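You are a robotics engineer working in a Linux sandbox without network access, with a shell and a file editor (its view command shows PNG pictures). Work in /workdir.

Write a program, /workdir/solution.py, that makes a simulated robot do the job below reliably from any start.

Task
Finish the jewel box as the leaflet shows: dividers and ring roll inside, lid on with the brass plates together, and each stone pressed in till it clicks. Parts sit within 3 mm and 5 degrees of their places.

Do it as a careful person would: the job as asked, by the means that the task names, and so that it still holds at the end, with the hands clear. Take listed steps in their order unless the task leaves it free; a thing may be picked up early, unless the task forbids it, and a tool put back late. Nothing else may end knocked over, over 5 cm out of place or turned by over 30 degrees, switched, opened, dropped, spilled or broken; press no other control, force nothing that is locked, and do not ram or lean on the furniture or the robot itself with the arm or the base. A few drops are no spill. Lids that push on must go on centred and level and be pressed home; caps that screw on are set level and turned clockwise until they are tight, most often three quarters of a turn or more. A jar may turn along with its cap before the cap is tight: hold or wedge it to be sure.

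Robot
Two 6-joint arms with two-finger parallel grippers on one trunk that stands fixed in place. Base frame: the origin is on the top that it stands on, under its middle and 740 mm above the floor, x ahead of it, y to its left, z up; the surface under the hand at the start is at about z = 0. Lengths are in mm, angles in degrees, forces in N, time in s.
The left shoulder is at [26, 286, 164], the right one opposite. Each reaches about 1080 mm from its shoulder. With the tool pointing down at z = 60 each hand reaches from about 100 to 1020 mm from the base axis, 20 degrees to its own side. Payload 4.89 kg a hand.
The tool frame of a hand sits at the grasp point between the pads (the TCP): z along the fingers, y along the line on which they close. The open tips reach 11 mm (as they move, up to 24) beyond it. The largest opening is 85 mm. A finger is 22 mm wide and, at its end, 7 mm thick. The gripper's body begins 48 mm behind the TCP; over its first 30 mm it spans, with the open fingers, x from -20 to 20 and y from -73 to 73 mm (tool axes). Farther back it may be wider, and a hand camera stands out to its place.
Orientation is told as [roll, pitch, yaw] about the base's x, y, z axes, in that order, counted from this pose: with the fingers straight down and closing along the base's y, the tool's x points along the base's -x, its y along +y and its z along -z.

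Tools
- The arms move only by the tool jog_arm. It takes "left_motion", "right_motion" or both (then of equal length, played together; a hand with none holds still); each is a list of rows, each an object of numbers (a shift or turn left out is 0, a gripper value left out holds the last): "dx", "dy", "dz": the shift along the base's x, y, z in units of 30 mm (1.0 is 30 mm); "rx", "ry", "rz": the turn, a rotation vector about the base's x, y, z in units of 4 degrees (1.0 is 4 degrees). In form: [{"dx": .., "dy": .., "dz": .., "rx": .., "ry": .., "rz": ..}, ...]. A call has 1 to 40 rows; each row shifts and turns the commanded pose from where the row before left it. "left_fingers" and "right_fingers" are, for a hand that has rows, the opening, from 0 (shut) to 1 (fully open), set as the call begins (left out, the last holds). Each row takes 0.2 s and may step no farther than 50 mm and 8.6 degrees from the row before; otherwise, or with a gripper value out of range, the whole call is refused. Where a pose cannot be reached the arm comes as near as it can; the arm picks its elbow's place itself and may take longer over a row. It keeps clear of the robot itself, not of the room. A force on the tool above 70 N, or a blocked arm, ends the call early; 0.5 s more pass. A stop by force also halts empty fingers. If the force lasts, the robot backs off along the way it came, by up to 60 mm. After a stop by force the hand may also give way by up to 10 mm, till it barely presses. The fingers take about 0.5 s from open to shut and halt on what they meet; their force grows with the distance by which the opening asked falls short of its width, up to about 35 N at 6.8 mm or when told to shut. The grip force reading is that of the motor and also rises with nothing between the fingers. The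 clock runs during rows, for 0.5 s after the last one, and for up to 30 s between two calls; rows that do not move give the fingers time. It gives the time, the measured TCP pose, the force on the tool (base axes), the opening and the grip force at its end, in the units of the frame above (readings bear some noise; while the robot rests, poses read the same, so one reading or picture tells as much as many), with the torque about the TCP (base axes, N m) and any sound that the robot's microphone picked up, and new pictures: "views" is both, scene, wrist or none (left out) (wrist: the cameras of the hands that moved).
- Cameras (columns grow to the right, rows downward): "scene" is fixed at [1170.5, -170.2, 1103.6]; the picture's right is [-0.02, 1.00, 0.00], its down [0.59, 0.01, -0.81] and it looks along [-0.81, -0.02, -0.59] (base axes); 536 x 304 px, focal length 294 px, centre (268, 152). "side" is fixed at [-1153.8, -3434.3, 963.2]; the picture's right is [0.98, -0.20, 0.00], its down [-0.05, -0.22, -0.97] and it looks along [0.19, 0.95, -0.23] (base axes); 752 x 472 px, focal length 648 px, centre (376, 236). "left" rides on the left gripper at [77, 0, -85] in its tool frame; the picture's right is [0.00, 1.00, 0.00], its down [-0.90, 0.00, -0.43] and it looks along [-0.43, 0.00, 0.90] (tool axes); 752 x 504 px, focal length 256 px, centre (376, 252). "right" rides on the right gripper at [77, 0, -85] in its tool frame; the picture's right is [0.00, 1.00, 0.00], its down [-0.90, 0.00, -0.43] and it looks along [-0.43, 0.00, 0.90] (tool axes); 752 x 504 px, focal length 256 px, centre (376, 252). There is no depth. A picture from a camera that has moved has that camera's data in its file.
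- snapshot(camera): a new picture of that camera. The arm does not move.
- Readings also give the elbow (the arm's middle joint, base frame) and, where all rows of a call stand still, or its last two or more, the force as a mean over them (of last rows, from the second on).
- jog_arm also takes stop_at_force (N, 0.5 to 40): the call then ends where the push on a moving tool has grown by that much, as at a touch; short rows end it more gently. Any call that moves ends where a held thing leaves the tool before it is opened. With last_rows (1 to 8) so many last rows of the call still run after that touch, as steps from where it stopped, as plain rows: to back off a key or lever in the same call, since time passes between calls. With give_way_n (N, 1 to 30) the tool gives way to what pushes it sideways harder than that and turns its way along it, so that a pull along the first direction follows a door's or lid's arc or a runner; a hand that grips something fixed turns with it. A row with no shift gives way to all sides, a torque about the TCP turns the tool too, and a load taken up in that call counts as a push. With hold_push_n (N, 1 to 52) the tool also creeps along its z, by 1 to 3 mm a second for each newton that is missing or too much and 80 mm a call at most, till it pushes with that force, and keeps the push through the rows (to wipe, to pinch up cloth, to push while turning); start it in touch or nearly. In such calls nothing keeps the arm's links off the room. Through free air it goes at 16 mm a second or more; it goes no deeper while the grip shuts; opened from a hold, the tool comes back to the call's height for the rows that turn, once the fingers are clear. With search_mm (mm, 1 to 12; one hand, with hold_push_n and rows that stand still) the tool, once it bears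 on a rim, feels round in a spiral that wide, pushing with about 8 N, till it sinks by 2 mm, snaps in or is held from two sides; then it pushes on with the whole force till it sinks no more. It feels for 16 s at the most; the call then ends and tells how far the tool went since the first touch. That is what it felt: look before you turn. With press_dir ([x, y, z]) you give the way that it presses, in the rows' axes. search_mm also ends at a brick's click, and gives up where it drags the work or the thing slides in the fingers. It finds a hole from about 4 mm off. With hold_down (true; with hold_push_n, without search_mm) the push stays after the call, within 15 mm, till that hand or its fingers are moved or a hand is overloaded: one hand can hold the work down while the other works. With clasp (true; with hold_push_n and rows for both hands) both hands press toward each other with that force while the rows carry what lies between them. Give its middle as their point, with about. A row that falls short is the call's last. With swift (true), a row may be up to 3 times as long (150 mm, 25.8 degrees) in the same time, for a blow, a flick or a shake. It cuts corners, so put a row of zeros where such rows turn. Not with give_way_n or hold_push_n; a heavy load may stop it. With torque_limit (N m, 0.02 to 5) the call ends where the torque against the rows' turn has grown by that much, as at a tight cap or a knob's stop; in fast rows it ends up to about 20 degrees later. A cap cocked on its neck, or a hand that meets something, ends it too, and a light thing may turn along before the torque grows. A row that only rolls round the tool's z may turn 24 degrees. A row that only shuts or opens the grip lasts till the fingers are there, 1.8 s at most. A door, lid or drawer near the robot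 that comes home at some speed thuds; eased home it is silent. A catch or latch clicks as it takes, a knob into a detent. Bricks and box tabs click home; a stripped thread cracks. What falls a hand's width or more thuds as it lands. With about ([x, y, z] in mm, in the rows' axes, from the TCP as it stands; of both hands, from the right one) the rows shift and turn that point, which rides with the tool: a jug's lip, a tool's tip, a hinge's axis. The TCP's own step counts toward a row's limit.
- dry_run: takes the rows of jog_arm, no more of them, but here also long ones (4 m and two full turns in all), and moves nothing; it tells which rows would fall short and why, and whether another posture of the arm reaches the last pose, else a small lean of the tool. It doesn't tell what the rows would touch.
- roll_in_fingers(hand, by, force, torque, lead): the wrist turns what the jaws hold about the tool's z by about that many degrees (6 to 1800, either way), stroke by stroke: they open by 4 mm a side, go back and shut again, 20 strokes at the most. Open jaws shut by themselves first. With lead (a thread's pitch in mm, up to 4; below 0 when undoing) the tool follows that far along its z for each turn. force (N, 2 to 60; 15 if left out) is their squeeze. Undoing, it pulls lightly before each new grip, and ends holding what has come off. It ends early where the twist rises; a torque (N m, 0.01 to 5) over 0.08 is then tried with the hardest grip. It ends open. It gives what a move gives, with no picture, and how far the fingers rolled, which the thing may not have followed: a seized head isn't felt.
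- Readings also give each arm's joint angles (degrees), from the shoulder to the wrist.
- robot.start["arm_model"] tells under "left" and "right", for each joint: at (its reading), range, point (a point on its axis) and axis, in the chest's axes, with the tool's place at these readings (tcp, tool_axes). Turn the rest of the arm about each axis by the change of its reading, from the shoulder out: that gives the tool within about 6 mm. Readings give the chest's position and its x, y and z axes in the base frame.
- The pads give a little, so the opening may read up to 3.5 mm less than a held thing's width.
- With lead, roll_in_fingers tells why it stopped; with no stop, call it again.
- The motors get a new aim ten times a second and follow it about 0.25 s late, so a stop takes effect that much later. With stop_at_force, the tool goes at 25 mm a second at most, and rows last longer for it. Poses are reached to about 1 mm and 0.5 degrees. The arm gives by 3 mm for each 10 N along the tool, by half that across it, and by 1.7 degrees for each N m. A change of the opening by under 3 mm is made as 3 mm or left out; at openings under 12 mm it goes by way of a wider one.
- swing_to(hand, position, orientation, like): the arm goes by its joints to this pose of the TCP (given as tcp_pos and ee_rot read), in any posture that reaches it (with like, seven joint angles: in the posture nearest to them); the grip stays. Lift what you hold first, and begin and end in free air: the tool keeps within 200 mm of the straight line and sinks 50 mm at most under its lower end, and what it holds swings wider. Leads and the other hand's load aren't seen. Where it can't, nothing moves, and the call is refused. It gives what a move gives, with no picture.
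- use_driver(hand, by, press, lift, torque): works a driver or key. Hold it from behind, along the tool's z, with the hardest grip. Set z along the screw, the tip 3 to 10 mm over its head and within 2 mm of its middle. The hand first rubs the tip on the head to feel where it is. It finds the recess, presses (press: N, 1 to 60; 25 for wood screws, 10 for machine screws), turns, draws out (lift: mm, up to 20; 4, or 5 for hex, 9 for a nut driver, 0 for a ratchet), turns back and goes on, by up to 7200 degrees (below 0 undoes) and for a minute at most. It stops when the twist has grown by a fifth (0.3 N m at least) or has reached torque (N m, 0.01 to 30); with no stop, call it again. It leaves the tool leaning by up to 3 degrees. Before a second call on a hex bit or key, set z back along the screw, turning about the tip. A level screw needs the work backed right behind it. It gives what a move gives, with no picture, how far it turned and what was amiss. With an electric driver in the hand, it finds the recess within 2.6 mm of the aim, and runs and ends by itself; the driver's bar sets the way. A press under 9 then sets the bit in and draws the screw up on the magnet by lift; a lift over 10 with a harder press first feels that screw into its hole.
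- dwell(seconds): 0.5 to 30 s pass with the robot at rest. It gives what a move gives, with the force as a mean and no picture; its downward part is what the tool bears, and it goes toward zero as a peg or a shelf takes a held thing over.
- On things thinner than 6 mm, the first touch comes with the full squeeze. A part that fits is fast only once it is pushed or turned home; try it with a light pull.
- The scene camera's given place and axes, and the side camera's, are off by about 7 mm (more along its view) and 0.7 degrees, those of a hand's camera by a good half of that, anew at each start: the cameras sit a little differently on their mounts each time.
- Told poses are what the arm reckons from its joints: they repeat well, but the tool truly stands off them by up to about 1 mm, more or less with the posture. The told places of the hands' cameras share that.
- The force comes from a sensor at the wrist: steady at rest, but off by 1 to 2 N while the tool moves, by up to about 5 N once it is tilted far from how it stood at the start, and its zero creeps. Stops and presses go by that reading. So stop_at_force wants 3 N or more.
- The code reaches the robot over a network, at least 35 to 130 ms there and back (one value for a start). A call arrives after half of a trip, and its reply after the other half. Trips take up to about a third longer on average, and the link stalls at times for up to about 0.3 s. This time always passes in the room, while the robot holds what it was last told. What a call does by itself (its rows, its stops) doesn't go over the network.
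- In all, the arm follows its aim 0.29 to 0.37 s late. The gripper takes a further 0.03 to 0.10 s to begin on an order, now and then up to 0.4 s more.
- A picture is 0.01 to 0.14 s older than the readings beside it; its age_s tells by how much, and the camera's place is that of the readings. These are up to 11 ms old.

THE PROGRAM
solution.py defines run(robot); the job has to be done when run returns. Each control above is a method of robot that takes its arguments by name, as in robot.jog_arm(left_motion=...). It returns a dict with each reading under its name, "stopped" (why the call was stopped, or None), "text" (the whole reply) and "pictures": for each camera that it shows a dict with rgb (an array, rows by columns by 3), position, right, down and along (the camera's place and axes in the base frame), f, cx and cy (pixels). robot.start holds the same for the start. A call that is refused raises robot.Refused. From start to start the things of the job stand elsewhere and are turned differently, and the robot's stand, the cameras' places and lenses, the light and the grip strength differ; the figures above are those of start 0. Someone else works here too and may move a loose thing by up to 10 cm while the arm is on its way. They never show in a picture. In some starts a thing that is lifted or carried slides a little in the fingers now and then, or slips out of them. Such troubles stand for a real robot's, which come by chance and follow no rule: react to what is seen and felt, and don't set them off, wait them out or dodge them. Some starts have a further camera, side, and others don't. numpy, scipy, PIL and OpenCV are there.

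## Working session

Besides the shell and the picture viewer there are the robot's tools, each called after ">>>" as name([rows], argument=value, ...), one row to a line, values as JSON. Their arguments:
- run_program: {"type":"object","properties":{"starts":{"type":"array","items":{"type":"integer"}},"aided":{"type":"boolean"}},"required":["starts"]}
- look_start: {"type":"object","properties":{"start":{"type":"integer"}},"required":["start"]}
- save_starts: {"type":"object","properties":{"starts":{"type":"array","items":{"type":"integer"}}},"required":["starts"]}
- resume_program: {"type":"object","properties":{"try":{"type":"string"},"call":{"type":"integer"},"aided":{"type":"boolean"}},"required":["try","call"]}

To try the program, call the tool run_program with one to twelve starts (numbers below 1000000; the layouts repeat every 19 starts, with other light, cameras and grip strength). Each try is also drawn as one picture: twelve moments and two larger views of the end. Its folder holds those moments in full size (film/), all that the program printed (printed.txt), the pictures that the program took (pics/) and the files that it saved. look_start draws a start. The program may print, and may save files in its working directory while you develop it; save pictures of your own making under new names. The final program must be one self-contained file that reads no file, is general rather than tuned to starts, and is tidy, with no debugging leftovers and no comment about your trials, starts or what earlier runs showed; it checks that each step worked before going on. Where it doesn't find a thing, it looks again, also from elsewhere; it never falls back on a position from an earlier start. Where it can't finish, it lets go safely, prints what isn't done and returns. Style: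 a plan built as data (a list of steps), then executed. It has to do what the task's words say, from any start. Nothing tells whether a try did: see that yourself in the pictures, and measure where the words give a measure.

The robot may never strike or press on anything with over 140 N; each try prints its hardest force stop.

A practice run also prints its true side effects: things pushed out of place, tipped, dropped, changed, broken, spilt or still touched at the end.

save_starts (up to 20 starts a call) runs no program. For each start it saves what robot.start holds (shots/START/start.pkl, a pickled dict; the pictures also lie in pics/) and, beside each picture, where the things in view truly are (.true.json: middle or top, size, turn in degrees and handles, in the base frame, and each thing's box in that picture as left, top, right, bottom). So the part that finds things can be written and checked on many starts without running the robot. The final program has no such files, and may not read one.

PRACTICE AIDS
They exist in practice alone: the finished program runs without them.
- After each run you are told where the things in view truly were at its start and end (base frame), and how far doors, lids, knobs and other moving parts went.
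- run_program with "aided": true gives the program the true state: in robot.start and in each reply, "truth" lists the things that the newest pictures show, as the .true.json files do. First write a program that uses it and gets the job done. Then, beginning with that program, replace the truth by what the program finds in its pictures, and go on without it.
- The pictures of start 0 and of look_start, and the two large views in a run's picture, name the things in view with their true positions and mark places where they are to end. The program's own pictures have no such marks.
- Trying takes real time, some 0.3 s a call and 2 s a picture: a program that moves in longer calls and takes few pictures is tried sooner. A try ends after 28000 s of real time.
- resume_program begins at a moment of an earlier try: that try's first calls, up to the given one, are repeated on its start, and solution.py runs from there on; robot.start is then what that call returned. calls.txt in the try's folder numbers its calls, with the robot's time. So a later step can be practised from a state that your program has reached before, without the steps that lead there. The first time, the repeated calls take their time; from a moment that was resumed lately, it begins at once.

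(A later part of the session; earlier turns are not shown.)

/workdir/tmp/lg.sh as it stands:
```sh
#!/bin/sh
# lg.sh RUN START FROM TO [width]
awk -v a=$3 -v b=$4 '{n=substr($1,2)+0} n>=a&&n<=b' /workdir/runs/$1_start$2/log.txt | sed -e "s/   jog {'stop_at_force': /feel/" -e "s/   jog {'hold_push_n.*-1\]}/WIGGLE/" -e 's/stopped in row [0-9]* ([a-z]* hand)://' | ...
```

```bash
cd /workdir/tmp; ./lg.sh 044 410 0 500 150 | grep -v "dry \|find " | awk '/settle/{s=$0;next} {if(s)print s; s=""; print}' | sed -e 's/square //g' -e 's/trueT/tT/' | head -100
```

```text
[25 p8 t520] calibrate right [-1.03  1.85  3.74 -0.06  0.03 -0.5 ] [161.5, 126.7, 21.0] y3.7 T0.0 ERR [0.5, -0.3, -0.0] y-0.3 tT0
[34 p11 t538] settle v3 [  0.3  274.12] [31.2, -48.2, 7.0] y-1.3 T0.0 ERR [-0.8, 1.8, 0.0] y0.7 tT0
[36 p11 t546] PRINT square: the stone is out of reach
[52 p15 t580] calibrate left [ 0.17 -3.05 -3.09 -0.41 -0.04  0.4 ] [161.0, 126.2, 21.0] y3.0 T0.0 ERR [0.0, -0.8, 0.0] y-1.0 tT0
[58 p17 t592] settle v2 [  0.36 118.29] [29.5, -49.3, 7.0] y70.0 T0.0 ERR [-2.5, 0.7, 0.0] y-18.0 tT0
[60 p17 t592] choose_move left cost 436 final False open 41 tooltilt 30
[62 p18 t597] refit 0.43 [30.5, -49.1, 7.0] y69.8 T0.0 ERR [-1.5, 0.9, 0.0] y-18.2 tT0
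[64 p18 t601] feel8} [36.4, -59.7, 28.4] F [1.6, -0.2, -0.2] w 40.5   
[68 p18 t608] PRINT square: the fingers missed the stone
[77 p21 t617] settle v2 [  0.4  214.38] [29.4, -47.3, 7.0] y0.8 T0.0 ERR [-0.6, 1.7, 0.0] y0.8 tT0
[80 p21 t627] PRINT square: there is no clear way for the hand
[86 p23 t638] settle v2 [  0.46 335.16] [28.3, -47.6, 7.0] y90.7 T0.0 ERR [-1.7, 1.4, 0.0] y0.7 tT0
[89 p23 t647] PRINT square: there is no clear way for the hand
[99 p25 t670] settle v2 [  0.34 119.75] [30.4, -47.2, 7.0] y89.9 T0.0 ERR [0.4, 1.8, 0.0] y-0.1 tT0
[102 p25 t679] PRINT square: there is no clear way for the hand
[108 p27 t688] settle v2 [  0.46 266.4 ] [29.8, -47.6, 7.0] y0.6 T0.0 ERR [-0.2, 1.4, 0.0] y0.6 tT0
[110 p27 t695] PRINT square: the stone is out of reach
[120 p29 t721] settle v2 [  0.36 213.57] [27.8, -47.6, 7.0] y73.7 T0.0 ERR [-2.2, 1.4, 0.0] y-16.3 tT0
[122 p29 t721] choose_move left cost 464 final False open 41 tooltilt 30
[124 p30 t726] refit 0.41 [29.1, -47.4, 7.0] y74.0 T0.0 ERR [-0.9, 1.6, 0.0] y-16.0 tT0
[126 p30 t730] feel8} [36.5, -60.9, 28.3] F [1.0, 0.1, -0.6] w 40.8   
[133 p30 t741] PRINT square: the fingers missed the stone
[147 p34 t764] settle v3 [  0.33 459.53] [28.6, -47.5, 7.0] y85.5 T0.0 ERR [-2.4, 0.5, 0.0] y-0.5 tT0
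[149 p34 t764] choose_move left cost 441 final False open 41 tooltilt 30
[151 p35 t770] refit 0.61 [30.1, -46.8, 7.0] y84.9 T0.0 ERR [-0.9, 1.2, 0.0] y-1.1 tT0
[153 p35 t774] feel8} [36.6, -59.1, 29.1] F [1.2, 0.1, 0.0] w 40.8   
[160 p35 t785] PRINT square: the fingers missed the stone
[174 p38 t815] settle v2 [  0.4  246.01] [28.8, -47.5, 7.0] y-2.7 T0.0 ERR [-1.2, 1.5, 0.0] y-0.7 tT0
[177 p38 t824] PRINT square: there is no clear way for the hand
[183 p40 t831] settle v2 [  0.76 266.22] [102.1, -163.2, 7.0] y81.2 T0.0 ERR [1.1, 0.8, 0.0] y0.2 tT0
[185 p40 t831] choose_move right cost 14 final True open 37 tooltilt 0
[187 p41 t835] refit 0.68 [101.7, -163.1, 7.0] y80.8 T0.0 ERR [0.7, 0.9, 0.0] y-0.2 tT0
[192 p41 t843] feel8} [102.1, -163.2, 29.2] F [-0.2, -0.2, 0.6] w 37.2   
[201 p42 t856] has_slid  w18.9 held: [189.4, 95.7, 90.1] y93.1 T0.2 ERR [0.4, 0.7, -0.9] y0.1 tT0
[201 p42 t856] refit lid 0.61 [161.4, 127.3, 57.9] y3.6 T0.0 ERR [0.4, 0.3, -0.1] y-0.4 tT0
[201 p42 t856] refit lid 0.64 [161.4, 127.3, 57.8] y3.7 T0.0 ERR [0.4, 0.3, -0.2] y-0.3 tT0
[201 p42 t856] refit lid 0.37 [166.3, 127.7, 57.9] y4.0 T0.0 ERR [5.3, 0.7, -0.1] y0.0 tT0
[201 p42 t856] refit lid 0.33 [160.9, 133.6, 57.8] y3.7 T0.0 ERR [-0.1, 6.6, -0.2] y-0.3 tT0
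[201 p42 t856] refit lid 0.37 [157.1, 127.2, 57.9] y3.8 T0.0 ERR [-3.9, 0.2, -0.1] y-0.2 tT0
[201 p42 t856] refit lid 0.39 [161.6, 122.9, 57.8] y3.7 T0.0 ERR [0.6, -4.1, -0.2] y-0.3 tT0
[201 p42 t856] refit lid 0.6 [161.4, 127.3, 57.9] y3.7 T0.0 ERR [0.4, 0.3, -0.1] y-0.3 tT0
[201 p42 t856] refit lid 0.34 [168.9, 127.8, 58.0] y3.6 T0.0 ERR [7.9, 0.8, -0.0] y-0.4 tT0
[201 p42 t856] refit lid 0.37 [161.0, 132.8, 57.9] y3.7 T0.0 ERR [0.0, 5.8, -0.1] y-0.3 tT0
[201 p42 t856] refit lid 0.44 [159.7, 127.3, 58.0] y3.7 T0.0 ERR [-1.3, 0.3, -0.0] y-0.3 tT0
[201 p42 t856] refit lid 0.39 [161.7, 122.8, 57.9] y3.7 T0.0 ERR [0.7, -4.2, -0.1] y-0.3 tT0
[201 p42 t856] refit lid 0.65 [161.4, 127.4, 57.8] y3.7 T0.0 ERR [0.4, 0.4, -0.2] y-0.3 tT0
[206 p42 t864] feel5} [190.4, 97.2, 83.0] F [0.1, -0.4, 0.6] w 18.9  TOUCH  
[207 p42 t867] feel18} [190.7, 97.2, 81.7] F [0.0, 0.2, 1.1] w 18.9  TOUCH  snap
[209 p42 t870] perform True ==========
[220 p44 t900] settle v2 [  0.36 164.5 ] [28.1, -47.5, 7.0] y70.6 T0.0 ERR [-1.9, 1.5, 0.0] y-17.4 tT0
[222 p44 t900] choose_move left cost 465 final False open 41 tooltilt 30
[224 p45 t905] refit 0.41 [29.0, -47.1, 7.0] y71.0 T0.0 ERR [-1.0, 1.9, 0.0] y-17.0 tT0
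[229 p45 t913] feel8} [35.8, -60.2, 28.5] F [0.5, -0.3, -0.4] w 41.1   
[233 p45 t918]    jog {'left_fingers': 0.0} [38.7, -62.6, 36.1] F [2.7, -0.9, 9.9] w 0.0  the force on the tool passed its limit at 70 N (the readings
[235 p45 t922] PRINT square: the fingers missed the stone
[244 p48 t931] settle v2 [  0.42 273.77] [27.7, -47.2, 7.0] y5.1 T0.0 ERR [-1.3, 1.8, -0.0] y-1.9 tT0
[247 p48 t941] PRINT square: there is no clear way for the hand
[253 p50 t952] settle v2 [  0.33 139.84] [26.5, -48.2, 7.0] y77.7 T0.0 ERR [-2.5, 0.8, 0.0] y-19.3 tT0
[255 p50 t952] choose_move left cost 465 final False open 41 tooltilt 30
[257 p51 t957] refit 0.37 [28.2, -48.3, 7.0] y78.1 T0.0 ERR [-0.8, 0.7, 0.0] y-18.9 tT0
[262 p51 t965] feel8} [35.4, -60.9, 29.0] F [0.6, -0.7, 0.1] w 40.8   
[265 p51 t970] PRINT square: the fingers missed the stone
[274 p54 t980] settle v2 [  0.41 243.39] [27.5, -47.8, 7.0] y6.9 T0.0 ERR [-0.5, 2.2, -0.0] y-1.1 tT0
[277 p54 t989] PRINT square: there is no clear way for the hand
[289 p58 t1009] settle v4 [  0.26 120.97] [29.8, -49.6, 7.0] y26.5 T180.0 ERR [1.8, 0.4, -0.0] y18.5 tT0
[291 p58 t1009] choose_move left cost 434 final False open 37 tooltilt 30
[293 p59 t1014] refit 0.38 [30.3, -50.5, 7.0] y26.1 T180.0 ERR [2.3, -0.5, -0.0] y18.1 tT0
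[295 p59 t1018] feel8} [36.1, -64.2, 29.6] F [1.0, -0.5, -0.5] w 37.6   
[299 p59 t1025] PRINT square: the fingers missed the stone
[308 p62 t1034] settle v2 [  0.41 408.35] [28.4, -48.3, 7.0] y-0.3 T0.0 ERR [-0.6, 0.7, 0.0] y-2.3 tT0
[310 p62 t1034] choose_move left cost 460 final False open 41 tooltilt 30
[312 p63 t1039] refit 0.57 [29.0, -47.8, 7.0] y0.2 T0.0 ERR [-0.0, 1.2, 0.0] y-1.8 tT0
[314 p63 t1043] feel8} [35.5, -59.1, 28.2] F [1.1, -0.4, -0.4] w 40.8   
[317 p63 t1049] PRINT square: the fingers missed the stone
[326 p66 t1058] settle v2 [  0.48 273.28] [27.9, -46.8, 7.0] y17.4 T0.0 ERR [-1.1, 1.2, 0.0] y-1.6 tT0
[329 p66 t1068] PRINT square: there is no clear way for the hand
[341 p68 t1098] settle v2 [  0.42 232.67] [27.4, -47.4, 7.0] y18.6 T0.0 ERR [-1.6, 0.6, 0.0] y-0.4 tT0
[343 p68 t1106] PRINT square: the stone is out of reach
[356 p71 t1135] settle v3 [  0.25 183.8 ] [27.1, -47.0, 7.0] y15.6 T0.0 ERR [-1.9, 1.0, 0.0] y-3.4 tT0
[359 p71 t1146] PRINT square: there is no clear way for the hand
[374 p74 t1179] settle v3 [  0.26 251.3 ] [27.1, -47.5, 7.0] y19.9 T0.0 ERR [-1.9, 0.5, 0.0] y0.9 tT0
[376 p74 t1188] PRINT square: the stone is out of reach
[386 p76 t1214] settle v2 [  0.29 147.16] [26.9, -47.0, 7.0] y21.2 T0.0 ERR [-2.1, 1.0, 0.0] y2.2 tT0
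[388 p76 t1214] choose_move left cost 477 final False open 39 tooltilt 45
[390 p77 t1219] refit 0.6 [27.2, -46.8, 7.0] y21.4 T0.0 ERR [-1.8, 1.2, 0.0] y2.4 tT0
[391 p77 t1222] feel8} [35.5, -62.6, 27.5] F [1.1, -0.3, -0.8] w 38.8   
[397 p77 t1236] feel4} [331.4, 91.4, 27.4] F [-0.2, 0.8, -4.3] w 19.6  TOUCH  
[399 p77 t1240] set_down tooltilt 45
[405 p79 t1245] settle v2 [  0.56 219.01] [324.9, 75.9, 7.0] y57.2 T0.0 ERR [-0.1, -1.1, 0.0] y-0.8 tT0
[407 p79 t1245] choose_move left cost 16 final True open 37 tooltilt 0
[409 p80 t1250] refit 0.71 [325.0, 76.0, 7.0] y57.2 T0.0 ERR [0.0, -1.0, 0.0] y-0.8 tT0
[410 p80 t1253] feel8} [324.7, 75.5, 29.7] F [-0.4, 0.2, 0.1] w 36.7   
[414 p80 t1258]    jog {} [293.5, 79.2, 89.4] F [0.6, 0.0, -0.1] w 0.0  the held thing left the tool; the commanded pose is now the measured one  
[414 p80 t1258] PRINT square: the stone slipped out of the fingers
[423 p83 t1265] settle v2 [  0.61 308.44] [330.9, 78.9, 7.0] y57.0 T0.0 ERR [-0.1, 0.9, 0.0] y0.0 tT0
[425 p83 t1265] choose_move left cost 16 final True open 37 tooltilt 0
[427 p84 t1267] refit 0.6 [330.8, 78.8, 7.0] y57.1 T0.0 ERR [-0.2, 0.8, 0.0] y0.1 tT0
[428 p84 t1270] feel8} [331.1, 78.0, 30.4] F [0.3, 0.5, -0.2] w 37.2   
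[433 p85 t1277] has_slid  w18.9 held: [136.3, 94.1, 90.8] y3.4 T0.5 ERR [-0.7, 0.1, -0.2] y0.4 tT0
[433 p85 t1277] refit lid 0.67 [161.1, 126.8, 57.8] y3.1 T0.0 ERR [0.1, -0.2, -0.2] y-0.9 tT0
```

```bash
cd /workdir; ls; ls src; wc -l src/*.py; cat build.sh; ls runs | tail -20; awk 'length>110' src/[a-y]_*.py | head
```

```text
build.sh
pics
runs
shots
solution.py
src
start0
tmp
a_geometry.py
b_things.py
c_views.py
d_fit.py
e_scene.py
f_arm.py
g_grips.py
h_eyes.py
i_job.py
z_debug.py
   226 src/a_geometry.py
   109 src/b_things.py
   190 src/c_views.py
   221 src/d_fit.py
   267 src/e_scene.py
   252 src/f_arm.py
   185 src/g_grips.py
   287 src/h_eyes.py
   365 src/i_job.py
   110 src/z_debug.py
  2212 total
#!/bin/sh
# build.sh [final]
cd /workdir/src
if [ "$1" = final ]; then cat [a-y]_*.py > ../solution.py; else cat [a-z]_*.py > ../solution.py; fi
python -m py_compile ../solution.py && wc -l ../solution.py; rm -rf ../__pycache__
039_start325
039_start326
039_start327
039_start328
040_start400
040_start401
040_start402
040_start403
040_start404
040_start405
041_start406
041_start407
041_start408
041_start409
041_start410
041_start411
042_start11
043_start410
044_start410
x026_start301
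```

```bash
cd /workdir; cat src/a_geometry.py src/b_things.py src/g_grips.py
```

```text
"""Finishes the jewel box: dividers, ring roll, lid and six stones, in the leaflet's order.

Every thing has a small solid model that is found and fitted in the hand cameras' pictures.
PLAN lists where each part belongs.  For each step the robot looks, picks a grip that suits
both ends of the way, carries the part, seats it by touch and looks again to see that it sits.
Lengths are in mm and angles in degrees; a pose is a 4 x 4 matrix in the base frame.
"""
from collections import namedtuple
from functools import cached_property, lru_cache
from itertools import cycle, product
from operator import itemgetter

import cv2
import numpy as np
from numpy.linalg import inv, norm
from scipy.spatial import ConvexHull
from scipy.spatial.transform import Rotation


class Trouble(Exception):
    """Something did not go as planned: look again and retry."""


class OutOfReach(Trouble):
    """This arm cannot get there: the other one may."""


# ---------------------------------------------------------------- poses

def shift(x=0.0, y=0.0, z=0.0):
    pose = np.eye(4)
    pose[:3, 3] = x, y, z
    return pose


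def turn(x=0.0, y=0.0, z=0.0):
    """The pose that turns by this rotation vector."""
    pose = np.eye(4)
    pose[:3, :3] = cv2.Rodrigues(np.radians([x, y, z]))[0]
    return pose


def turn_of(pose):
    """The rotation vector of a pose."""
    return Rotation.from_matrix(pose[:3, :3]).as_rotvec(degrees=True)


def placed(pose, position):
    """The same orientation at another position."""
    pose = pose.copy()
    pose[:3, 3] = position
    return pose


def apply(pose, points):
    """Points carried by one pose, or by each of a stack of poses."""
    if pose.ndim == 3:
        return points @ pose[:, :3, :3].transpose(0, 2, 1) + pose[:, None, :3, 3]
    return points @ pose[:3, :3].T + pose[:3, 3]


def nudged(pose, change, pivot):
    """The pose shifted by change[:3] and turned by change[3:] about a point of its own."""
    at = apply(pose, np.asarray(pivot, float))
    return shift(*(at + change[:3])) @ turn(*change[3:]) @ shift(*-at) @ pose


def alike(pose, other, distance, angle):
    return norm((pose - other)[:3, 3]) < distance and norm(turn_of(pose @ inv(other))) < angle


def unit(vectors):
    return vectors / np.maximum(norm(vectors, axis=-1, keepdims=True), 1e-9)


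def tilt_of(pose):
    return np.degrees(np.arccos(np.clip(pose[2, 2], -1, 1)))


def yaw_of(pose):
    return np.degrees(np.arctan2(pose[1, 0], pose[0, 0]))


def wrapped(angle):
    return (angle + 180) % 360 - 180


# ---------------------------------------------------------------- solids

class Solid:
    """A convex piece of one stuff."""

    def __init__(self, points, stuff):
        self.hull = ConvexHull(np.asarray(points, float))
        self.stuff = STUFFS.index(stuff)
        self.points = self.hull.points[self.hull.vertices]
        self.planes = np.unique(self.hull.equations.round(5), axis=0)
        self.centre = (self.points.min(0) + self.points.max(0)) / 2
        self.radius = norm(self.points - self.centre, axis=1).max()

    def edges(self, spacing):
        """Short pieces of all edges: rows of (middle, extent, normal, other normal)."""
        hull, rows = self.hull, []
        for face, neighbours in enumerate(hull.neighbors):
            for corner, other in enumerate(neighbours):
                one, two = hull.equations[face, :3], hull.equations[other, :3]
                if other > face and one @ two < 0.9999:
                    a, b = hull.points[np.delete(hull.simplices[face], corner)]
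                    count = max(1, round(norm(b - a) / spacing))
                    rows += [(a + (b - a) * (k + 0.5) / count, (b - a) / count, one, two)
                             for k in range(count)]
        return np.array(rows)

    def skin(self, spacing):
        """Points spread evenly over the surface, and their normals."""
        a, b, c = self.hull.points[self.hull.simplices].transpose(1, 0, 2)
        areas = np.cumsum(norm(np.cross(b - a, c - a), axis=1) / 2)
        marks = np.arange(0.5, areas[-1] / spacing ** 2)
        face = np.searchsorted(areas, marks * spacing ** 2)
        u, v = (marks[:, None] * [0.7548776662, 0.5698402910] % 1).T[..., None]
        u, v = np.where(u + v > 1, (1 - u, 1 - v), (u, v))
        return a[face] + u * (b - a)[face] + v * (c - a)[face], self.hull.equations[face, :3]

    def holds(self, points, margin):
        return (points @ self.planes[:, :3].T + self.planes[:, 3]).max(1) < margin


DIRECTIONS = unit(np.array([way for way in product(range(-2, 3), repeat=3) if max(map(abs, way)) == 2]))
UPRIGHT, UPSIDE_DOWN, ON_FACE, ON_BACK = (0, 0), (180, 0), (90, 0), (-90, 0)
ON_END, ON_OTHER_END = (0, 90), (0, -90)


class Shape:
    """A union of solids.

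    It looks the same after any turn about z in `spins`; `rests` are the ways it can lie,
    those first from which it is soonest set upright.
    """

    def __init__(self, solids, spins=(0,), rests=(UPRIGHT,)):
        self.solids, self.spins, self.rests = solids, spins, rests
        self.stuffs = sorted({solid.stuff for solid in solids})
        self.points = np.vstack([solid.points for solid in solids])
        self.low, self.high = self.points.min(0), self.points.max(0)
        self.centre, self.size = (self.low + self.high) / 2, self.high - self.low
        self.radius = norm(self.points - self.centre, axis=1).max()

    @cached_property
    def edges(self):
        return np.vstack([solid.edges(np.clip(self.radius / 15, 1.5, 4)) for solid in self.solids])

    @cached_property
    def spacing(self):
        return np.sqrt(ConvexHull(self.points).area / 600)

    @cached_property
    def skin(self):
        """Points, normals and stuffs of the outer surface."""
        pieces = []
        for solid in self.solids:
            points, normals = solid.skin(self.spacing)
            outer = np.ones(len(points), bool)
            for other in self.solids:
                outer &= ~other.holds(points + 0.1 * normals, 0)
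            pieces.append((points[outer], normals[outer], np.full(outer.sum(), solid.stuff)))
        return [np.concatenate(column) for column in zip(*pieces)]

    @cached_property
    def unhidden(self):
        """For each of the DIRECTIONS, which points of the skin the shape itself leaves in sight."""
        points, normals, _ = self.skin
        rows = []
        for eye in self.centre + 400 * DIRECTIONS:
            depth = cast([(self, np.eye(4))], eye, unit(points - eye))[0]
            rows.append((depth > norm(points - eye, axis=1) - 2) | (((eye - points) * normals).sum(1) < 0))
        return np.array(rows)


def cast(bodies, eye, rays):
    """Depth, stuff, normal and body number of what unit rays from the eye meet first."""
    depth, normal = np.full(len(rays), np.inf), np.zeros((len(rays), 3))
    stuff, number = np.zeros(len(rays), int), np.full(len(rays), -1)

    def toward(ball, start, directions):
        way = ball.centre - start
        gap = way @ way - ball.radius ** 2
        return directions @ way > (np.sqrt(gap) if gap > 0 else -np.inf)

    for index, (shape, pose) in enumerate(bodies):
        start, local = apply(inv(pose), eye), rays @ pose[:3, :3]
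        near = np.flatnonzero(toward(shape, start, local))
        for solid in shape.solids if len(near) else ():
            some = near[toward(solid, start, local[near])]
            slope = local[some] @ solid.planes[:, :3].T + 1e-12
            reach = -(solid.planes[:, :3] @ start + solid.planes[:, 3]) / slope
            entering = np.where(slope < 0, reach, -np.inf)
            enter, leave = entering.max(1), np.where(slope > 0, reach, np.inf).min(1)
            hit = (enter > 0) & (enter < leave) & (enter < depth[some])
            some = some[hit]
            depth[some], stuff[some], number[some] = enter[hit], solid.stuff, index
            normal[some] = solid.planes[entering[hit].argmax(1), :3] @ pose[:3, :3].T
    return depth, stuff, normal, number


def span(extent):
    return (-extent, extent) if np.isscalar(extent) else extent


def block(x, y, z, stuff):
    """Each extent is a (from, to) pair or a half width."""
    return Solid(list(product(span(x), span(y), span(z))), stuff)


def ellipse(x, y, corners=24):
    angles = np.linspace(0, 2 * np.pi, corners, endpoint=False)
    return np.c_[x * np.cos(angles), y * np.sin(angles)]


def octagon(half, cut):
    corner = np.array([(half, half - cut), (half - cut, half)])
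    return np.vstack([corner * signs for signs in product((1, -1), repeat=2)])


def tower(outline, levels, stuff, at=(0, 0)):
    """An outline stacked up; each level is (scale, height)."""
    return Solid([(*(at + scale * corner), z) for scale, z in levels for corner in outline], stuff)


# ---------------------------------------------------------------- the things

STUFFS = ("table", "board", "paper", "black", "wood", "velvet", "brass", "pine",
          "purple", "teal", "orange", "red", "blue", "joint cap")
CROSSING = -22            # where the dividers cross, along the box
FLOOR, RIM = 8, 42        # heights in the box
LID_FOOT, LID_TOP = 35, 17
CUPS = {"oval": [(55, 0), (-55, 0)], "round": [(27, 32), (-27, 32)],
        "square": [(27, -32), (-27, -32)]}


def box_shape():
    solids = [block(72, 47, (0, FLOOR), "velvet"), block(12, (-55.6, -55), (24, 38), "brass")]
    for side in (1, -1):
        solids += [block(80, (47 * side, 55 * side), (0, RIM), "wood"),
                   block((72 * side, 80 * side), 47, (0, RIM), "wood")]
    return Shape(solids)


def lid_shape(settings):
    outlines = {"oval": ellipse(12.9, 17.9), "round": ellipse(12.4, 12.4),
                "square": octagon(11.6, 3.5)}
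    cups = [tower(outlines[kind], [(1, LID_TOP), (1, 21.5)], "brass", at)
            for kind, places in settings.items() for at in places]
    return Shape(cups + [block(71.5, 46.5, (0, 7), "wood"), block(80, 55, (7, 15.5), "wood"),
                         block(78.5, 53.5, (15.5, LID_TOP), "wood"),
                         block(12, (-55.6, -44), (LID_TOP, 18), "brass"),
                         tower(ellipse(5, 5, 16), [(1, LID_TOP), (1, 32)], "brass"),
                         tower(ellipse(10, 10), [(1, 32), (1, 43), (0.7, 46)], "brass")])


def divider_shape(half, notch, bridge):
    return Shape([block((-half, notch - 3.5), 3, (0, 25), "pine"),
                  block((notch - 3.5, notch + 3.5), 3, bridge, "pine"),
                  block((notch + 3.5, half), 3, (0, 25), "pine")],
                 (0,) if notch else (0, 180),
                 [UPRIGHT, ON_END, ON_OTHER_END, ON_FACE, ON_BACK, UPSIDE_DOWN])


def rack_shape():
    return Shape([block(50, 45, (0, 4), "pine")] +
                 [block(50, y, (4, 12), "pine") for y in ((-45, -29.6), 22.4, (29.6, 45))],
                 (0, 180))


def roll_shape():
    ridges = [Solid([(x, middle + y, 18 + z) for x in (-40, 40) for y, z in ellipse(6, 6, 16)],
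                    "velvet") for middle in (-12, 0, 12)]
    return Shape([block(40, 18, (0, 18), "velvet")] + ridges, (0, 180),
                 [UPRIGHT, ON_END, ON_FACE, UPSIDE_DOWN])


def leaflet_shape():
    profile = (-96.5, 0), (50, 265), (53, 265), (-93.5, 0)
    return Shape([Solid([(x, y, z) for x in (-210, 210) for y, z in profile], "paper")])


def dome(band, height):
    """The levels of a stone with a straight band under a rounded top."""
    angles = np.radians([0, 18, 36, 54, 72, 88])
    return [(0.95, 0), (1, 1), *zip(np.cos(angles), band + (height - band) * np.sin(angles))]


def stone_shape(outline, levels, stuff, spin):
    return Shape([tower(outline, levels, stuff)], range(0, 360, spin), [UPRIGHT, ON_END, UPSIDE_DOWN])


SHAPES = {
    "box": box_shape(),
    "lid": lid_shape(CUPS),
    "leaflet": leaflet_shape(),
    "rack": rack_shape(),
    "board": Shape([block(90, 60, (0, 6), "board")], (0, 180)),
    "tray": Shape([block(55, 45, (0, 22), "red")], (0, 180)),
    "bead": Shape([tower(ellipse(18, 18), [(0.6, 0), (1, 15), (0.6, 30)], "blue")], range(0, 360, 15)),
    "long divider": divider_shape(71.5, CROSSING, (12.5, 25)),
    "short divider": divider_shape(46.5, 0, (0, 12.5)),
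    "ring roll": roll_shape(),
    "oval": stone_shape(ellipse(10.8, 15.8, 32), dome(8.8, 16.8), "purple", 180),
    "round": stone_shape(ellipse(10.15, 10.15), dome(9.1, 16.4), "teal", 15),
    "square": stone_shape(octagon(9.5, 3.1), [(0.95, 0), (1, 1), (1, 9.5), (0.61, 14)], "orange", 90),
}
BARE_LID = lid_shape({})     # what is left of the lid without its cups, which are hollow
BEYOND = Shape([block((0, 3000), 3000, (-1, 0.5), "paper")])     # blanks out the room behind the table


def tip_reach(opening):
    """How far the finger tips stand beyond the TCP."""
    return 11.5 + 57.15 * (np.sqrt(1 - ((opening / 2 - 5) / 57.15) ** 2) - 0.755)


@lru_cache(None)
def hand_shape(opening):
    """Fingers, links, body and camera in the tool frame."""
    y, tip = opening / 2, tip_reach(opening)
    solids = [Solid([(*corner, z) for corner in ellipse(38, 38, 12) for z in (-62, -190)], "black"),
              block(20, 40, (-80, -52), "black"), block((30, 100), 16, (-122, -92), "black"),
              block((-58, -20), 22, (-136, -94), "black")]
    for side in (1, -1):
        solids += [block(11, (side * y, side * (y + 7)), (tip - 38, tip), "black"),
                   Solid([(x, side * (y + out), tip - back) for x in (-11, 11) for out, back in
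                          ((7, 5), (13, 18), (15, 38), (7, 38))], "black"),
                   Solid([(x * sign, side * across, z) for sign in (1, -1) for x, across, z in
                          ((12, y + 2, tip - 38), (12, y + 15, tip - 38), (19, y + 2, tip - 46),
                           (14, y + 30, tip - 50), (14, y / 2 + 52, -60), (19, 40, -75),
                           (19, 10, -62))], "black")]
    return Shape(solids)


# ---------------------------------------------------------------- ways to hold a part

Grip = namedtuple("Grip", "tool width cost")      # the tool's pose in the part's frame
Move = namedtuple("Move", "cost grip opening goal final")
Hold = namedtuple("Hold", "widths tips offsets leans")

# For seating a part: the width across each direction of closing, the finger tips' height over
# the part's foot, and how far off its middle and how leaning the fingers may be.
HOLDS = {
    "short divider": Hold({0: 6}, 11, (0, 20, -20), (0, 20, -20)),
    "long divider": Hold({0: 6}, 11, (0, 15, 35, -45), (0, 20, -20)),
    "ring roll": Hold({0: 36}, 10, (0,), (0,)),
    "lid": Hold({yaw: 20 for yaw in range(0, 180, 15)}, 25.5, (0,), (0, 15, -15)),
    "oval": Hold({0: 32, 90: 22}, 4.6, (0,), (0,)),
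    "round": Hold({yaw: 21 for yaw in range(0, 180, 15)}, 4.6, (0,), (0,)),
    "square": Hold({0: 19, 90: 19}, 4.6, (0,), (0,)),
}


@lru_cache(None)
def seating_grips(kind):
    hold, grips = HOLDS[kind], []
    for (yaw, width), side, offset, lean in product(hold.widths.items(), (0, 180), hold.offsets,
                                                    hold.leans):
        slant = np.radians(lean)
        tips = shift(offset - 9 * np.tan(slant), 0, hold.tips + 11 * abs(np.sin(slant)))
        tool = turn(z=yaw) @ tips @ turn(y=lean) @ turn(z=side) @ DOWN @ shift(z=-tip_reach(width))
        grips.append(Grip(tool, width, abs(offset) / 2 + abs(lean) + 3 * (width - min(hold.widths.values()))))
    return grips


@lru_cache(None)
def dense_points(shape):
    return np.vstack([solid.skin(max(0.7, shape.radius / 40))[0] for solid in shape.solids])


def shifting_grips(shape, pose, goal, terrain):
    """Grips by which a part can be taken as it lies and be set down as in the goal.

    As a last resort the fingers close askew on a stone, which turns it square to them.
    """
    cloud, ups, grips = dense_points(shape), np.array([pose[2, :3], goal[2, :3]]), []
    lowest = (cloud @ ups.T).min(0) + (1.5, -2.5 if tilt_of(goal) < 1 else 0.5)
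    closings = [turn(z=yaw) for yaw in range(0, 360, 15 if len(shape.spins) > 4 else 90)]
    askew = [placed(inv(pose), 0) @ turn(z=yaw) for yaw in range(0, 360, 15)]
    steepest, least, offsets = 61, 0.25, (0, 1.5, -1.5, 3, -3, 6, -6)
    if shape.radius > 40:
        closings, askew = closings + [turn(x=90), turn(x=-90)], []
        steepest, least, offsets = 76, 0.08, (0, 6, -6, 15, -15, 25, -25, 33, -33)
    for closing, price in [*product(closings, [0]), *product(askew, [150])]:
        across = cloud @ closing[:3, 1]
        width = np.ptp(across)
        if width > 81 or (abs(ups @ closing[:3, 1]) > (0.75, 0.1)).any():
            continue
        faces = [cloud[side > side.max() - (3 if price else 0.8)] for side in (across, -across)]
        tips = np.array(list(product((-11, 11), span(width / 2 + 9), [0])))
        hand = outline_points(hand_shape(round(min(width + 8, 85))))
        fingers = hand[hand[:, 2] > -20] - [0, 0, tip_reach(width)]
        for lean in range(0, 360, 15):
            frame = shift(*shape.centre) @ closing @ turn(y=lean) @ DOWN
            downs = -ups @ frame[:3, 2]
            tilts = np.degrees(np.arccos(np.clip(downs, -1, 1)))
            if tilts.max() > steepest:
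                continue
            pads, best = [apply(inv(frame), face) for face in faces], (least, None)
            for offset in offsets:
                heights = (apply(frame @ shift(offset), tips) @ ups.T).min(0) - lowest
                depths = min(12, *heights / downs) - np.arange(0, 24, 1.5)
                trials = apply(pose @ frame @ shift(offset), fingers + np.outer(depths, [0, 0, 1])[:, None])
                depth = max(depths[terrain.gap(trials, 1) > 0.3], default=-np.inf)
                covered = min(((abs(pad[:, 0] - offset) < 11) & (pad[:, 2] < depth)).mean() for pad in pads)
                covered = min(1, covered * max(1, np.ptp(pads[0][:, 0]) / 22)) - abs(offset) / 200
                if covered > best[0]:
                    best = covered, frame @ shift(offset, 0, depth - tip_reach(width))
            if best[1] is not None:
                cost = price + 60 * (1 - best[0]) + (tilts ** 2).sum() / 200 + width / 4
                grips.append(Grip(best[1], width, cost))
    return grips


def strain(arm, tools, opening, terrain):
    """The cost of these tool poses: endless where they cannot be taken, high where it is tight."""
    posture = arm.posture(tools)
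    points = apply(tools, outline_points(hand_shape(round(opening))))
    cost = np.maximum(260 - posture.radius, 0) / 2 + np.maximum(abs(posture.spin) - 60, 0) / 12
    for margin, price in ((1, np.inf), (4, 25), (9, 10), (16, 4)):
        cost = cost + np.where(terrain.gap(points, margin) < 0, price, 0)
    fine = (posture.fine & arm.posture(tools @ shift(z=-60)).fine &
            (arm.links_gap(posture, terrain) > 5))
    return np.where(fine, cost, np.inf)


def pick_options(arm, pose, grips, terrain):
    """(cost, grip, opening) for the grips by which the arm can take a part, cheapest first."""
    options = []
    for width in {round(grip.width) for grip in grips}:
        some = [grip for grip in grips if round(grip.width) == width]
        tools = np.array([pose @ grip.tool for grip in some])
        wide, narrow = min(width + 18, 85), min(width + 8, 85)
        costs = strain(arm, tools, wide, terrain), strain(arm, tools, narrow, terrain) + 20
        options += [(min(a, b) + grip.cost, grip, wide if a <= b else narrow)
                    for a, b, grip in zip(*costs, some) if min(a, b) < np.inf]
    return sorted(options, key=itemgetter(0))


def release_pose(kind, tool, width, terrain):
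    """Where the tool lets go: at the seat, or just above it if the fingers do not fit beside it."""
    if kind != "ring roll":
        return tool
    fingers = apply(tool, outline_points(hand_shape(round(width + 8))))
    return shift(z=2 - terrain.gap(fingers, 2)) @ tool


def seating_moves(arm, part, seat, terrain):
    """Moves that take the part straight to its seat."""
    moves = []
    for (cost, grip, opening), spin in product(pick_options(arm, part.pose, seating_grips(part.kind),
                                                            terrain), part.shape.spins):
        moves.append(Move(cost, grip, opening, seat @ turn(z=spin), True))
    costs = np.full(len(moves), np.inf)
    for width in {move.grip.width for move in moves}:
        some = [k for k, move in enumerate(moves) if move.grip.width == width]
        tools = np.array([release_pose(part.kind, moves[k].goal @ moves[k].grip.tool, width, terrain)
                          for k in some])
        picks = np.array([part.pose @ moves[k].grip.tool for k in some])
        costs[some] = (strain(arm, tools, width + 8, terrain) +
                       abs(arm.posture(tools).spin - arm.posture(picks).spin) / 20)
    return [move._replace(cost=move.cost + cost) for move, cost in zip(moves, costs) if cost < np.inf]


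def free_spots(part, arms, terrain):
    """Bare places near the part that both arms reach, the best first."""
    spots = np.array(list(product(range(130, 560, 15), range(-330, 340, 15), [0])), float)
    reach = int(part.shape.radius)
    crowding = sum(terrain.under(spots, reach + margin) > 0 for margin in (8, 25, 45, 65))
    cost = norm(spots - part.centre, axis=1) + np.choose(crowding, [0, 100, 300, 900, np.inf])
    cost += 4 * np.maximum(220 - norm(spots, axis=1), 0)
    for arm in arms:
        cost += 8 * np.maximum(300 - norm(spots - arm.base, axis=1), 0)
    chosen = []
    while len(chosen) < 6 and cost.min() < np.inf:
        chosen.append(spots[cost.argmin()])
        cost[norm(spots - chosen[-1], axis=1) < 60] = np.inf
    return chosen


def ways_to_lie(shape, spots):
    """For each way of lying, the best first: a cost, and the poses on all spots."""
    for rank, rest in enumerate(shape.rests if spots else ()):
        poses = np.array([resting(shape, rest, yaw, spot) for spot in spots for yaw in range(0, 360, 30)])
        spins = shape.spins[::1 + len(shape.spins) // 12] if rest not in (UPRIGHT, UPSIDE_DOWN) else [0]
        yield 200 + 150 * rank, [poses @ turn(z=spin) for spin in spins]


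def put_options(arm, tools, width, spin, terrain):
    """(cost, tool pose) for those of these poses at which the arm can let go, cheapest first."""
    drop = np.maximum(0.5 - apply(tools, hand_shape(round(width)).points)[..., 2].min(1), 0)
    tools = tools + drop[:, None, None] * (shift(z=1) - shift())
    costs = (strain(arm, tools, min(width + 10, 85), terrain) + np.where(drop < 4.5, 3 * drop, np.inf) +
             abs(arm.posture(tools).spin - spin) / 20 + np.linspace(0, 30, len(tools)))
    return [(costs[k], tools[k]) for k in np.argsort(costs) if costs[k] < np.inf]


def shifting_moves(arm, part, goals, terrain):
    """Moves that set the part down in one of these poses, which all have the same side up."""
    grips = (seating_grips("lid") if part.kind == "lid" else
             shifting_grips(part.shape, part.pose, goals[0], terrain))
    moves = []
    for cost, grip, opening in pick_options(arm, part.pose, grips, terrain)[:30]:
        spin = arm.posture((part.pose @ grip.tool)[None]).spin
        moves += [Move(cost + more, grip, opening, tool @ inv(grip.tool), False)
                  for more, tool in put_options(arm, goals @ grip.tool, grip.width, spin, terrain)[:3]]
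    return moves


def moves_for(arm, part, seat, spots, terrain):
    """The arm's moves that bring a part to its seat, and then those to a better place; the best first."""
    if tilt_of(part.pose) < 6:
        yield from sorted(seating_moves(arm, part, seat, terrain), key=lambda move: move.cost)[:40]
    for detour, variants in ways_to_lie(part.shape, spots):
        moves = [move._replace(cost=move.cost + detour)
                 for goals in variants for move in shifting_moves(arm, part, goals, terrain)]
        yield from sorted(moves, key=lambda move: move.cost)[:90]
```

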